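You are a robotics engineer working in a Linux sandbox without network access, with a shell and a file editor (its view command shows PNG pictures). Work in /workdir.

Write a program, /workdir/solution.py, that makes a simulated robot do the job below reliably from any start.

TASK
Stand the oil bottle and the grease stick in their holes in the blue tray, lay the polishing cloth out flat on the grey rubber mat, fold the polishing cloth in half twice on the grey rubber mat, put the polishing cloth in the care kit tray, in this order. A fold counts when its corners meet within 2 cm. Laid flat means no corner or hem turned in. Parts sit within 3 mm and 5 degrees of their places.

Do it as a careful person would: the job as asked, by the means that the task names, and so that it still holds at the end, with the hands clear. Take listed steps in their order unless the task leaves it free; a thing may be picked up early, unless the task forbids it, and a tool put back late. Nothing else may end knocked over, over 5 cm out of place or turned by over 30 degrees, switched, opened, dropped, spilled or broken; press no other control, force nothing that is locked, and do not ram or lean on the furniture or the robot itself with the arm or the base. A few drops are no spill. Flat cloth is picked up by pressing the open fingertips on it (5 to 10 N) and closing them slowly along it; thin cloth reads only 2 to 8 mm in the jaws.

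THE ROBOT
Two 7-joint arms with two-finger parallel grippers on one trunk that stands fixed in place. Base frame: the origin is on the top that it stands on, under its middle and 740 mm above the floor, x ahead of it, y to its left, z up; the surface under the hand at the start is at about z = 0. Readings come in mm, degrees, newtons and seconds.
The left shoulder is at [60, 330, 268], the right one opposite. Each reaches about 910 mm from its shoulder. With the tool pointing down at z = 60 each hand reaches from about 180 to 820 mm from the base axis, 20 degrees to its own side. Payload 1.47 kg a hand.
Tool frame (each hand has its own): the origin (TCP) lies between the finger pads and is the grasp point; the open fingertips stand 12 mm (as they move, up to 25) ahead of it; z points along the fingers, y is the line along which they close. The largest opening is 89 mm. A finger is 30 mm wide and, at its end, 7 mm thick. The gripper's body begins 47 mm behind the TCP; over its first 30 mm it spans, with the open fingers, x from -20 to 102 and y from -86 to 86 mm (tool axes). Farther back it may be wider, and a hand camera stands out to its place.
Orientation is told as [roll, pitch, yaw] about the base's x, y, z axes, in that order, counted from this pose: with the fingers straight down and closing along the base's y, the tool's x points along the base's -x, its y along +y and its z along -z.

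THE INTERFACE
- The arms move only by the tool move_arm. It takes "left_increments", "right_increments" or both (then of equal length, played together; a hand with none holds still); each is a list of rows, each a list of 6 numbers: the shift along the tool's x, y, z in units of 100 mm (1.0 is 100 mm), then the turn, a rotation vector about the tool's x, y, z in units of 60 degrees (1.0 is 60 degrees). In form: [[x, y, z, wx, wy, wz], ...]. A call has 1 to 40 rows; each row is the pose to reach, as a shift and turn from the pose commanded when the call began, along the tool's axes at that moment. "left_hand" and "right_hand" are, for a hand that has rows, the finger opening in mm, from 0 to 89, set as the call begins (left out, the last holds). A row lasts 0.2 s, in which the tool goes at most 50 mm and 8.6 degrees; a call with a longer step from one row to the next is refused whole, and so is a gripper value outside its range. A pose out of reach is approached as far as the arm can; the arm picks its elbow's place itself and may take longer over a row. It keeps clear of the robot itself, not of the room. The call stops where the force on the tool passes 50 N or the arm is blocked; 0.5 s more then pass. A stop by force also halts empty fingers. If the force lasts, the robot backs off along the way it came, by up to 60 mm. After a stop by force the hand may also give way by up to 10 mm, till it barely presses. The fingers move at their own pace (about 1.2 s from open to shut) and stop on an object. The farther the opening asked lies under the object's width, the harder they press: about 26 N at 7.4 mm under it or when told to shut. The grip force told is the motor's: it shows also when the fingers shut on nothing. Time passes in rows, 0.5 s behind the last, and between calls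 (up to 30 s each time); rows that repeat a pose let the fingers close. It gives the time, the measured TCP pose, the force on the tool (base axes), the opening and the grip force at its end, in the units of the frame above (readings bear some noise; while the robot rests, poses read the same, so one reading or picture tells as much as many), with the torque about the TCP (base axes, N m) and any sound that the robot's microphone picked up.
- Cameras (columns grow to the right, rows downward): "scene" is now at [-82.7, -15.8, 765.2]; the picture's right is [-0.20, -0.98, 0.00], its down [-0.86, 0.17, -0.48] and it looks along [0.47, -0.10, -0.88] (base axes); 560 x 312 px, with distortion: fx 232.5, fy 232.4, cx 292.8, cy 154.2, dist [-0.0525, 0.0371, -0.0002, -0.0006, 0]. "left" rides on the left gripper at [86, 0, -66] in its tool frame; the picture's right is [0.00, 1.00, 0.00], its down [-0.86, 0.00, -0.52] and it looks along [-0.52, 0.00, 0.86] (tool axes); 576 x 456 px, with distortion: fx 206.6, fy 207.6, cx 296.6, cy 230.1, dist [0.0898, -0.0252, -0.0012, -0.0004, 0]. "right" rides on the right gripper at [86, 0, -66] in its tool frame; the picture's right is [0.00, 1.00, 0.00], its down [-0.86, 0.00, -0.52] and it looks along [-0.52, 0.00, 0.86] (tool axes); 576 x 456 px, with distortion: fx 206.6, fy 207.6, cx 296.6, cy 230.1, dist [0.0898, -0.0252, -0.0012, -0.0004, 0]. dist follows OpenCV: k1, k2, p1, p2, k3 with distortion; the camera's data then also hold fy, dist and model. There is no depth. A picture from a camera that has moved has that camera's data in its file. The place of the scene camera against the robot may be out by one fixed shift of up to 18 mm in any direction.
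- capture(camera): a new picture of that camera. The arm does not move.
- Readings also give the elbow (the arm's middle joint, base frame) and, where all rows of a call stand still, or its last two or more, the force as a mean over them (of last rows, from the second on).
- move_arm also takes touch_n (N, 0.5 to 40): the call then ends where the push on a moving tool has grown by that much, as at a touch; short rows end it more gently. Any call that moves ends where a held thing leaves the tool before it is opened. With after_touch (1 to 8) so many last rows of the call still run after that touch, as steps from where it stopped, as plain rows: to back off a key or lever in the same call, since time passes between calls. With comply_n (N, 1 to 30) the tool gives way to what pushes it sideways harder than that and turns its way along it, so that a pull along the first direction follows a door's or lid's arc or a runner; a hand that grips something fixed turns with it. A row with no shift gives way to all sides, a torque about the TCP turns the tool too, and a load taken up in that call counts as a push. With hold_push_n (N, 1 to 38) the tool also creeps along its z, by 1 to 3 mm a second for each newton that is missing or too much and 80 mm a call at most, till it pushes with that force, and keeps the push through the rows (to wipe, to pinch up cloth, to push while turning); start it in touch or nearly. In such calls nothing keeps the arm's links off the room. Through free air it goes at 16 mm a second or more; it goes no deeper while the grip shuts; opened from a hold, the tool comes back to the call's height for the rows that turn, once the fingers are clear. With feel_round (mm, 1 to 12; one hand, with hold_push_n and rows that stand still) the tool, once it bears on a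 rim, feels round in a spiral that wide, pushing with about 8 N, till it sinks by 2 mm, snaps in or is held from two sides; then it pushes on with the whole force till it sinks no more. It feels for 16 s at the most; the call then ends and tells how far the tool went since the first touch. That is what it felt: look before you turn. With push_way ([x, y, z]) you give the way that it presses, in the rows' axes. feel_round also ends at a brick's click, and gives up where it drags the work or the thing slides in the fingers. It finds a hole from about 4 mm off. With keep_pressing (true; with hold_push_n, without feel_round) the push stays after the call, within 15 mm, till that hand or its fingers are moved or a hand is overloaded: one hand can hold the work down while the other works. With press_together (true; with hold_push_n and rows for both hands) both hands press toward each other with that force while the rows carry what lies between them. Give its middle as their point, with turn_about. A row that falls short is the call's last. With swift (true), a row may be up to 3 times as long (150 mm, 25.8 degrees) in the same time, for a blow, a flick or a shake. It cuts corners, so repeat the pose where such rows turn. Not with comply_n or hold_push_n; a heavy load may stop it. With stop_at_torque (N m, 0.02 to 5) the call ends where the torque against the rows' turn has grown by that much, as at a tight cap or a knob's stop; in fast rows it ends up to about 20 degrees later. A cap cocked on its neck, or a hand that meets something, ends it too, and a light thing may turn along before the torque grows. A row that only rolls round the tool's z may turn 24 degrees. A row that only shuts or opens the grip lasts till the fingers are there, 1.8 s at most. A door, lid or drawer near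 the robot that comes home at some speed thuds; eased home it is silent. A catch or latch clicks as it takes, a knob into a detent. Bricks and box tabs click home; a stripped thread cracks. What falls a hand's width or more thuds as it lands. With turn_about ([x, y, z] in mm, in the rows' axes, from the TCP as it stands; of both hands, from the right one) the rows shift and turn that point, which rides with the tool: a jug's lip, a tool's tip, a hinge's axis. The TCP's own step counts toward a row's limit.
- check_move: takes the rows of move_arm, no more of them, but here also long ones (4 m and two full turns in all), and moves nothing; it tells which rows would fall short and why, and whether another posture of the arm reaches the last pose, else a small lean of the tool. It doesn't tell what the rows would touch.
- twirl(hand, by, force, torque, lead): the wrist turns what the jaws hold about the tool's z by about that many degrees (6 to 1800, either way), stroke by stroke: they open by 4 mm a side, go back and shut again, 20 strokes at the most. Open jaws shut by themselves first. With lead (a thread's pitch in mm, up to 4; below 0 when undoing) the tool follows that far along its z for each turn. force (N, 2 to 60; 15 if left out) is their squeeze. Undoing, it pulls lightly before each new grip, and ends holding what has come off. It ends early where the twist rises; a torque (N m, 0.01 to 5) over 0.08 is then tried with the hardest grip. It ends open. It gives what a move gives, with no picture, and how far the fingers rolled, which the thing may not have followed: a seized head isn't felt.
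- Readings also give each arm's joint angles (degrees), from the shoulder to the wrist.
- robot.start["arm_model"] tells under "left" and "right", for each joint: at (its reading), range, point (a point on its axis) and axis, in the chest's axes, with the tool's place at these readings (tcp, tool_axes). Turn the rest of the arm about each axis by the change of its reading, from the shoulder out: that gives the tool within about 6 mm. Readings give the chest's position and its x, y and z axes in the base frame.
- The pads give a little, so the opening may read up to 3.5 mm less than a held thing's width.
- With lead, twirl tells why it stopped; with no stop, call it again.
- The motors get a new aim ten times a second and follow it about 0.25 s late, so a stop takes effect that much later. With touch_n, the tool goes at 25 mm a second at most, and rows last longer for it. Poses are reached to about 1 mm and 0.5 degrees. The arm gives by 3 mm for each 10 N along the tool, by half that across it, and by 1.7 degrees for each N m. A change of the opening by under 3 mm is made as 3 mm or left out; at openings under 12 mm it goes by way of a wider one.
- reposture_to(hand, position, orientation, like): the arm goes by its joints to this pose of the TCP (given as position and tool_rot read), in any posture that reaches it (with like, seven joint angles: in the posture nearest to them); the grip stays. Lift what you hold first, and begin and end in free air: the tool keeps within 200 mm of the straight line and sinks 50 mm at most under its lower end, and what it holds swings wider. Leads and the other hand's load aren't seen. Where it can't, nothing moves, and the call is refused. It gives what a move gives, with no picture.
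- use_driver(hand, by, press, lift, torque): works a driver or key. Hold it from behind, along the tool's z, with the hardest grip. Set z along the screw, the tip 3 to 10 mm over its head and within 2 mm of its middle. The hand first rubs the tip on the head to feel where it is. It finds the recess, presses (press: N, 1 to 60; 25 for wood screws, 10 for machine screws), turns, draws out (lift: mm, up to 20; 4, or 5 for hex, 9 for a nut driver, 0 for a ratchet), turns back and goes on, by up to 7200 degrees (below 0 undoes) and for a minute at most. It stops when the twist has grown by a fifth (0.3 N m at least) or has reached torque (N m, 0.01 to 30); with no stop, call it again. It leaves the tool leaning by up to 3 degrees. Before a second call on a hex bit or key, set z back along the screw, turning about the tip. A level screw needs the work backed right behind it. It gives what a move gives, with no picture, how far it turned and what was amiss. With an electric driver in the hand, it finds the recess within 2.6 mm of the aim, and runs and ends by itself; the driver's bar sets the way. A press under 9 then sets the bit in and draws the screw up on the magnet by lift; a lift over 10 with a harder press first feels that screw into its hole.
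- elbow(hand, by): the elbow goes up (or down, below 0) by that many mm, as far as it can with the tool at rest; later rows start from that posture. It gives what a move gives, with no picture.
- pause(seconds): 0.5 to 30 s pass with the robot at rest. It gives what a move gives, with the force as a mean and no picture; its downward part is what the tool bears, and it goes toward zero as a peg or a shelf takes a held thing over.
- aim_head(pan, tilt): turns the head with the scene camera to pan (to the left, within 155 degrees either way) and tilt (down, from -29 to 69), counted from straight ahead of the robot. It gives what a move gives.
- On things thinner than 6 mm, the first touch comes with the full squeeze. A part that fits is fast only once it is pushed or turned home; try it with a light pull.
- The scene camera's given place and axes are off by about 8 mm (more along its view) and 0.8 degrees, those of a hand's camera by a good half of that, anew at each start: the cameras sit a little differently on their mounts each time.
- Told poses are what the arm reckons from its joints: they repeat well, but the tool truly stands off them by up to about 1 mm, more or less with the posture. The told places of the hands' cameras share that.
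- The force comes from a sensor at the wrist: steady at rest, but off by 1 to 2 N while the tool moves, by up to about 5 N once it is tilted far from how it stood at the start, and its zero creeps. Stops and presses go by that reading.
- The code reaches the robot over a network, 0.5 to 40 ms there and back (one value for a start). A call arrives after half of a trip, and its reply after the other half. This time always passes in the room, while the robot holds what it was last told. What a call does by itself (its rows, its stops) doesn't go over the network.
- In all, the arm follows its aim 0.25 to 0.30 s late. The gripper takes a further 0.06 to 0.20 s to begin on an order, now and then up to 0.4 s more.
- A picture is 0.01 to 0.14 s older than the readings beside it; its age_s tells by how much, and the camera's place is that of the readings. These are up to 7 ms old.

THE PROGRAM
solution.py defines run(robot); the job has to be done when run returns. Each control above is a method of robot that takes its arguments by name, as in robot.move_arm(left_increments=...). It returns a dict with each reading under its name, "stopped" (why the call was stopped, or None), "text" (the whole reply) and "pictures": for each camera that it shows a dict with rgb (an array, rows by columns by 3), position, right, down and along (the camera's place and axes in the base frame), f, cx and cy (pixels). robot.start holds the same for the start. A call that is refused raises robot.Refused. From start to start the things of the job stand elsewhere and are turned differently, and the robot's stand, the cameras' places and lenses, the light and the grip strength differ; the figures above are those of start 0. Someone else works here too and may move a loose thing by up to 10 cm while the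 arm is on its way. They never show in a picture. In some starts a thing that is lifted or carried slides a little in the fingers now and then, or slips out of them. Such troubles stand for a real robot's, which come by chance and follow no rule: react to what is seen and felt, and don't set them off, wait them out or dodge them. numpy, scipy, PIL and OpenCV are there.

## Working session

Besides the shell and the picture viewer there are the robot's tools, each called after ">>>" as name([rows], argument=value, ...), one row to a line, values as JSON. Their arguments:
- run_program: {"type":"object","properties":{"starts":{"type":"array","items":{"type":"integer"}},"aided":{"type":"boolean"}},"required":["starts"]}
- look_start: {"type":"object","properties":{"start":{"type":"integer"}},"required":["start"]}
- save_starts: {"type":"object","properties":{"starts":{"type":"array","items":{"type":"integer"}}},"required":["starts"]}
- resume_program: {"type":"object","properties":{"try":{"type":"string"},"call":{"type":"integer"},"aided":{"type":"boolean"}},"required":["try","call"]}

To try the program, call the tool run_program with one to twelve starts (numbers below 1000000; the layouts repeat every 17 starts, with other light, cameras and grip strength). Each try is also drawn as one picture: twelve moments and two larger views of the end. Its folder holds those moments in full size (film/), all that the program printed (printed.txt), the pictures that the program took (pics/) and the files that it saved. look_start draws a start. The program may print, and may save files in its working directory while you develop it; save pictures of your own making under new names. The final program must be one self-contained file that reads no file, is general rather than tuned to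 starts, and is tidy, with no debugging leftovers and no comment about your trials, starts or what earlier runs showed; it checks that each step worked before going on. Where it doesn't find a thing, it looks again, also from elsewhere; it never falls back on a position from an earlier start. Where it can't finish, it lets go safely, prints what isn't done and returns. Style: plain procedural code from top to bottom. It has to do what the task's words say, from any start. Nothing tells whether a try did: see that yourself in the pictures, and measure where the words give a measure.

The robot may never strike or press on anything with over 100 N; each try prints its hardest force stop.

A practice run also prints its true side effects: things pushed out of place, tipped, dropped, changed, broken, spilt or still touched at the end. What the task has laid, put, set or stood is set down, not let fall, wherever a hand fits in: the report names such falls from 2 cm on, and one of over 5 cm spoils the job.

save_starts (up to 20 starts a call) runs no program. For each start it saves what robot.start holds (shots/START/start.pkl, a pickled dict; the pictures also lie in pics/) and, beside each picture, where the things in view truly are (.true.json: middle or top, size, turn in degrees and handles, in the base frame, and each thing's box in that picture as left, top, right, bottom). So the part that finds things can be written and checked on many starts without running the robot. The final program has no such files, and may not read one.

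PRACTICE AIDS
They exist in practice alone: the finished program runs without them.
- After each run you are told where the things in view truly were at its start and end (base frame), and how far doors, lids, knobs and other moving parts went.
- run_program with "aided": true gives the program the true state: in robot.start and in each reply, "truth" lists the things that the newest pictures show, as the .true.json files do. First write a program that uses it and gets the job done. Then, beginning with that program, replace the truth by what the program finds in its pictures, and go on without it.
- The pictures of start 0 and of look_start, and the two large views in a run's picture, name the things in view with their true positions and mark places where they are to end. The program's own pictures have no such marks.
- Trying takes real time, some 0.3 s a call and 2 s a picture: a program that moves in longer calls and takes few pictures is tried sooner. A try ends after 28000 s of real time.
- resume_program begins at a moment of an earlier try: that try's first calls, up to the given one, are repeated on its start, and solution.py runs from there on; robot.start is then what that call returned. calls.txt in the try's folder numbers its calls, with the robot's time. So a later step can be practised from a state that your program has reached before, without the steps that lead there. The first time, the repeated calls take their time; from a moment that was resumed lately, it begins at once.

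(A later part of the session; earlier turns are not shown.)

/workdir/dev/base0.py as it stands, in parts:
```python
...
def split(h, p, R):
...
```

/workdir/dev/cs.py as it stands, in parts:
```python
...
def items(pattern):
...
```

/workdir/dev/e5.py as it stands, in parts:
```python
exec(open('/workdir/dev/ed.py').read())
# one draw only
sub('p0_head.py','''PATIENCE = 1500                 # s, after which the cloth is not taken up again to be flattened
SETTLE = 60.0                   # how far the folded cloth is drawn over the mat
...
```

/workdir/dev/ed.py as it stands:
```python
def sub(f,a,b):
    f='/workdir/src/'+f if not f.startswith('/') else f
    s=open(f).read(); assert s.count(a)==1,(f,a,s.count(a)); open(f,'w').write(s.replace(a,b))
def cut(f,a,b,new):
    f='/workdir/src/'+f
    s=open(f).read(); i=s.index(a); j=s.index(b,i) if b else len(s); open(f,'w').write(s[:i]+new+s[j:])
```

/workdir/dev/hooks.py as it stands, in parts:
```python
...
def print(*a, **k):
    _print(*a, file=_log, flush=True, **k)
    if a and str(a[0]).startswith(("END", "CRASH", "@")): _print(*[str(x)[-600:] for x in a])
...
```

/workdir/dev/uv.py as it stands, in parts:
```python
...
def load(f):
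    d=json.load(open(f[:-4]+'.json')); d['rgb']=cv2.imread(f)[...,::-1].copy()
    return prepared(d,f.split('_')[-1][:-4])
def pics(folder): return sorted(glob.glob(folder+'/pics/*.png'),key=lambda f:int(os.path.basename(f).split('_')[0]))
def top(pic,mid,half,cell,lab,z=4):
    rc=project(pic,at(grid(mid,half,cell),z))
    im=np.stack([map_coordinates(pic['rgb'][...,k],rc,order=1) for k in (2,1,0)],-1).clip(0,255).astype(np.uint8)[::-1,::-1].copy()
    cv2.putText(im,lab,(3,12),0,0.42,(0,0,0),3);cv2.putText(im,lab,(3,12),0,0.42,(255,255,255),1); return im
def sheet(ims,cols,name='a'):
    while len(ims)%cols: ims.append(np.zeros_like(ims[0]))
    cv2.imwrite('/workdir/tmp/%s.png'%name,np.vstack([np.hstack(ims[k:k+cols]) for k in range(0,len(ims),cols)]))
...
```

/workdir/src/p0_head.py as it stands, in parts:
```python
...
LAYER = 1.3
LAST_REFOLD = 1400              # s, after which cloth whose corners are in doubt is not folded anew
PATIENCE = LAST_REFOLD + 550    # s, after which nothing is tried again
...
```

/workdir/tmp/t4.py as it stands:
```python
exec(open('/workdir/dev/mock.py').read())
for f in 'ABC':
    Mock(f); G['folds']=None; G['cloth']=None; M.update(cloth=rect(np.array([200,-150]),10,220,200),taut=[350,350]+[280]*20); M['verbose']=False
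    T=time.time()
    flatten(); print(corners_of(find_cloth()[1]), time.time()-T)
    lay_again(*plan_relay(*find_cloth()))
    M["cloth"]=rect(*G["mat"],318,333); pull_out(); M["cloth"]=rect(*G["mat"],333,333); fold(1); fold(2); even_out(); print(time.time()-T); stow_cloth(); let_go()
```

View /workdir/tmp/ok.png

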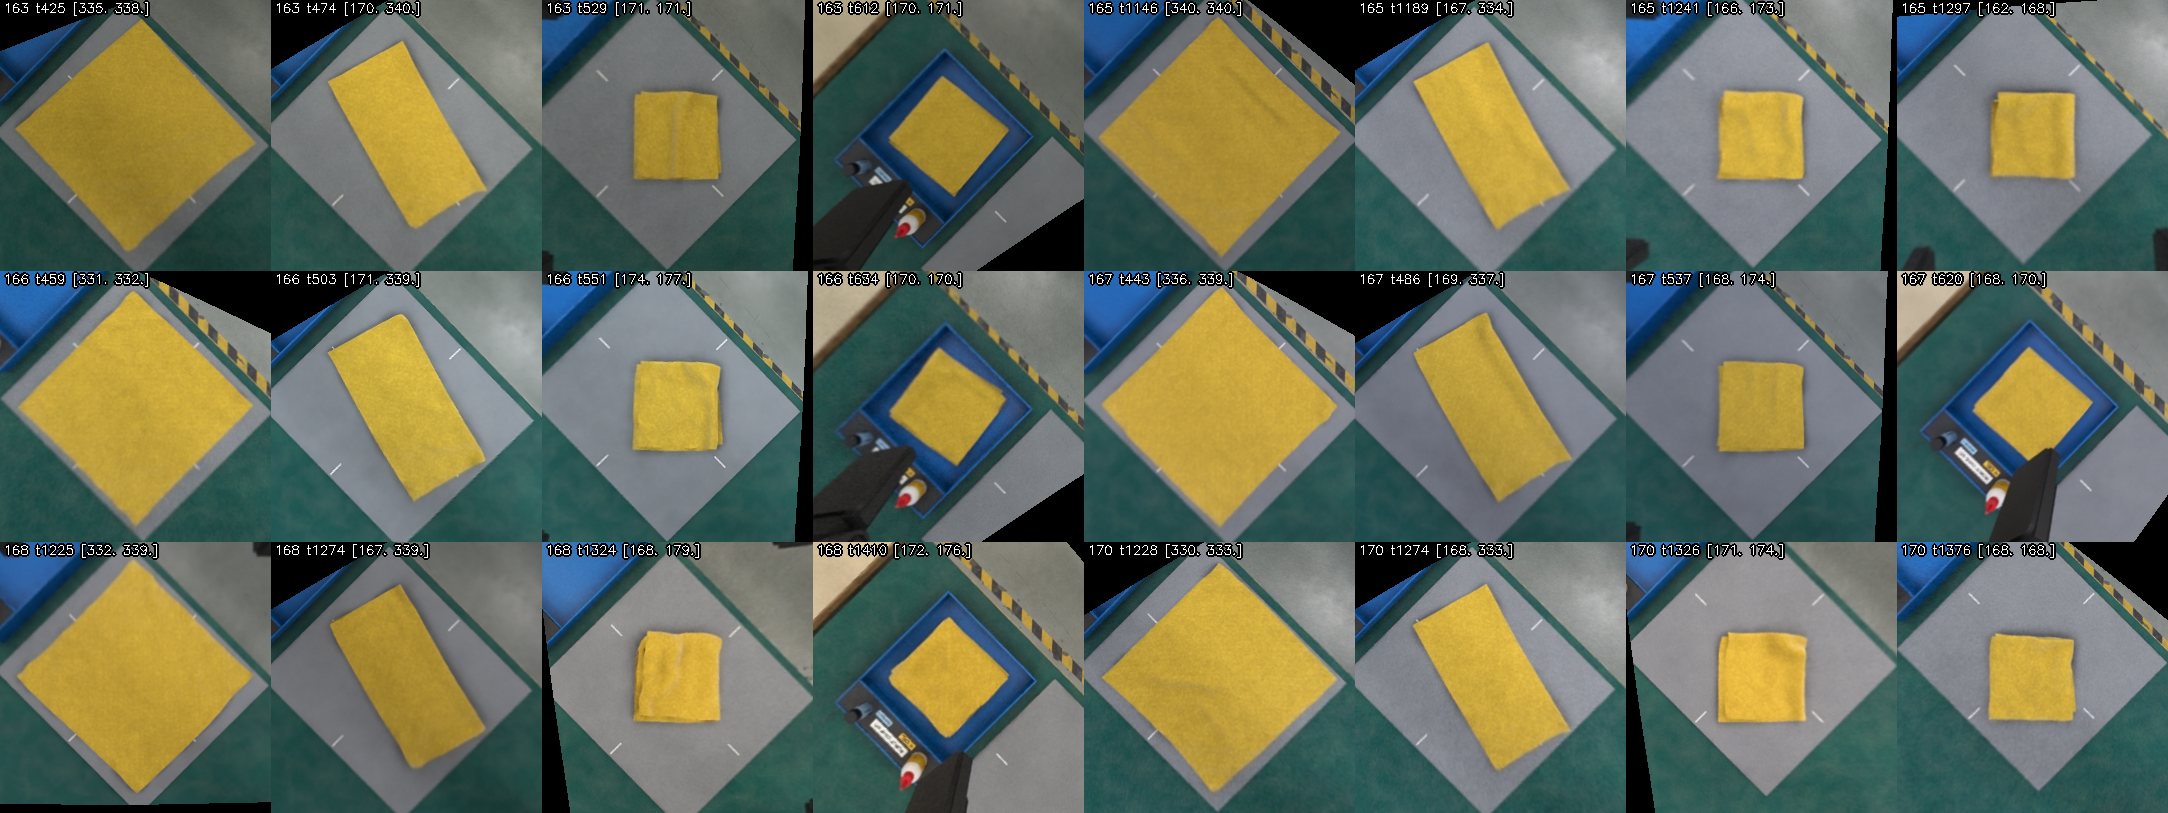

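```bash
cd /workdir; python3 - <<'EOF'
exec(open('dev/ed.py').read())
sub('p0_head.py','LAST_REFOLD = 1400 ','LAST_REFOLD = 4000 ')
EOF
cat src/p*.py > solution.py; diff old/solution_092.py solution.py; python3 -m py_compile solution.py && echo compiled
grep -n -i -E "open\(|pickle|truth|imwrite|\.save|steps\[:3\]|setdefault|trial|start [0-9]" solution.py
python3 - <<'EOF'
import ast,builtins
t=ast.parse(open('/workdir/solution.py').read())
st={n.id for n in ast.walk(t) if isinstance(n,ast.Name) and isinstance(n.ctx,ast.Store)}|{n.name for n in ast.walk(t) if isinstance(n,(ast.FunctionDef,ast.ExceptHandler))}|{n.arg for n in ast.walk(t) if isinstance(n,ast.arg)}|{(a.asname or a.name) for n in ast.walk(t) if isinstance(n,(ast.Import,ast.ImportFrom)) for a in n.names}
ld={n.id for n in ast.walk(t) if isinstance(n,ast.Name) and isinstance(n.ctx,ast.Load)}
print('undefined',ld-st-set(dir(builtins)),'unused',st-ld)
EOF
cat > tmp/t176.py <<'EOF'
exec(open('/workdir/dev/uv.py').read().split("if __name__")[0])
C={162:[[660,235,19],[697,242,5],[672,253,10],[661,237,5]],169:[[575,229,9],[579,227,7],[585,226,5],[605,222,11]],171:[[587,238,5],[588,230,6],[587,232,7],[600,251,5]],172:[[564,206,7],[572,202,5],[581,219,5],[571,210,9]]}
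ims=[]
for st,c in C.items():
    fs=pics('/workdir/runs/092_start%d'%st); ims.append(top(load(fs[-1]),np.mean(c,0)[:2]+(25,0),80,0.4,str(st),9))
sheet(ims,4,'bad')
EOF
python3 tmp/t176.py; (time python3 tmp/t4.py) 2>&1 | tail -6
```

```text
36c36
< LAST_REFOLD = 1400              # s, after which cloth whose corners are in doubt is not folded anew
---
> LAST_REFOLD = 4000              # s, after which cloth whose corners are in doubt is not folded anew
588c588
<     """Take the mat's grey as the camera's measure of colour."""
---
>     """Take the mat's grey as the camera's measure of colour. Until then it may look well off grey."""
590,592c590,594
<     pixels = project(picture, spots[colour(picture, "grey", spots) > 0.8]).round().astype(int)
<     if pixels.shape[1] > 20:
<         G["gain"][picture["camera"]] *= np.array([130, 135, 140]) / np.median(picture["rgb"][tuple(pixels)], 0)
---
>     pixels = project(picture, spots[colour(picture, "seen", spots) > 0.99]).round().astype(int)
>     rgb = picture["rgb"][tuple(pixels)]
>     greyish = rgb[(np.ptp(rgb, axis=1) < 0.15 * (rgb.sum(1) + 30)) & (np.abs(rgb[:, 1] - 140) < 65)]
>     if len(greyish) > 20:
>         G["gain"][picture["camera"]] *= np.array([130, 135, 140]) / np.median(greyish, 0)
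compiled
undefined set() unused {None, '_'}
 [459.47 364.49]] 3.4571423530578613
31.051204204559326

real	1m28.107s
user	1m26.747s
sys	0m1.004s
```

View /workdir/tmp/bad.png

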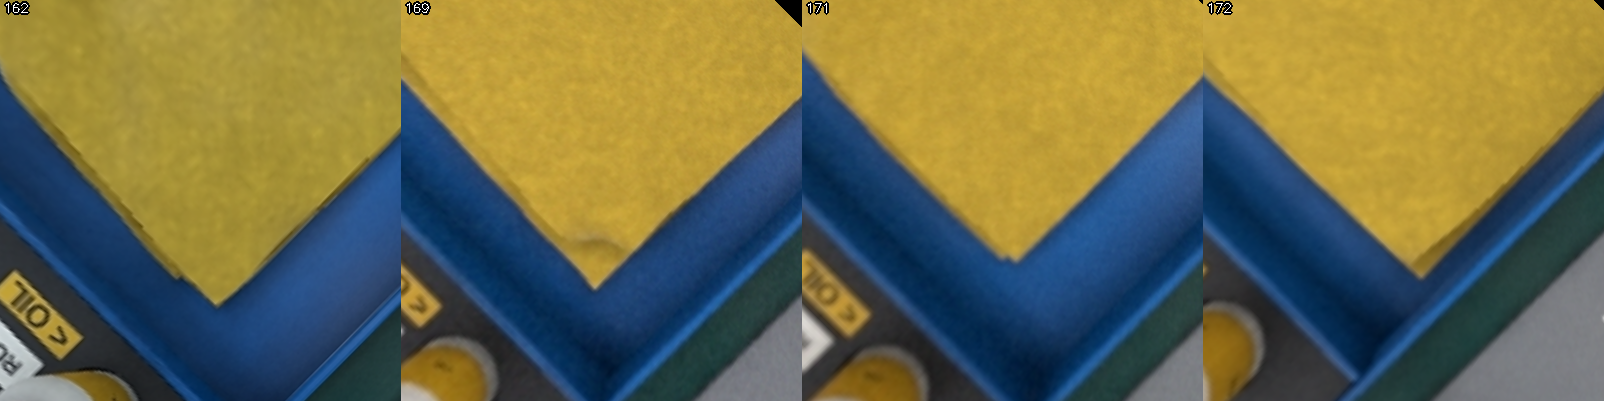

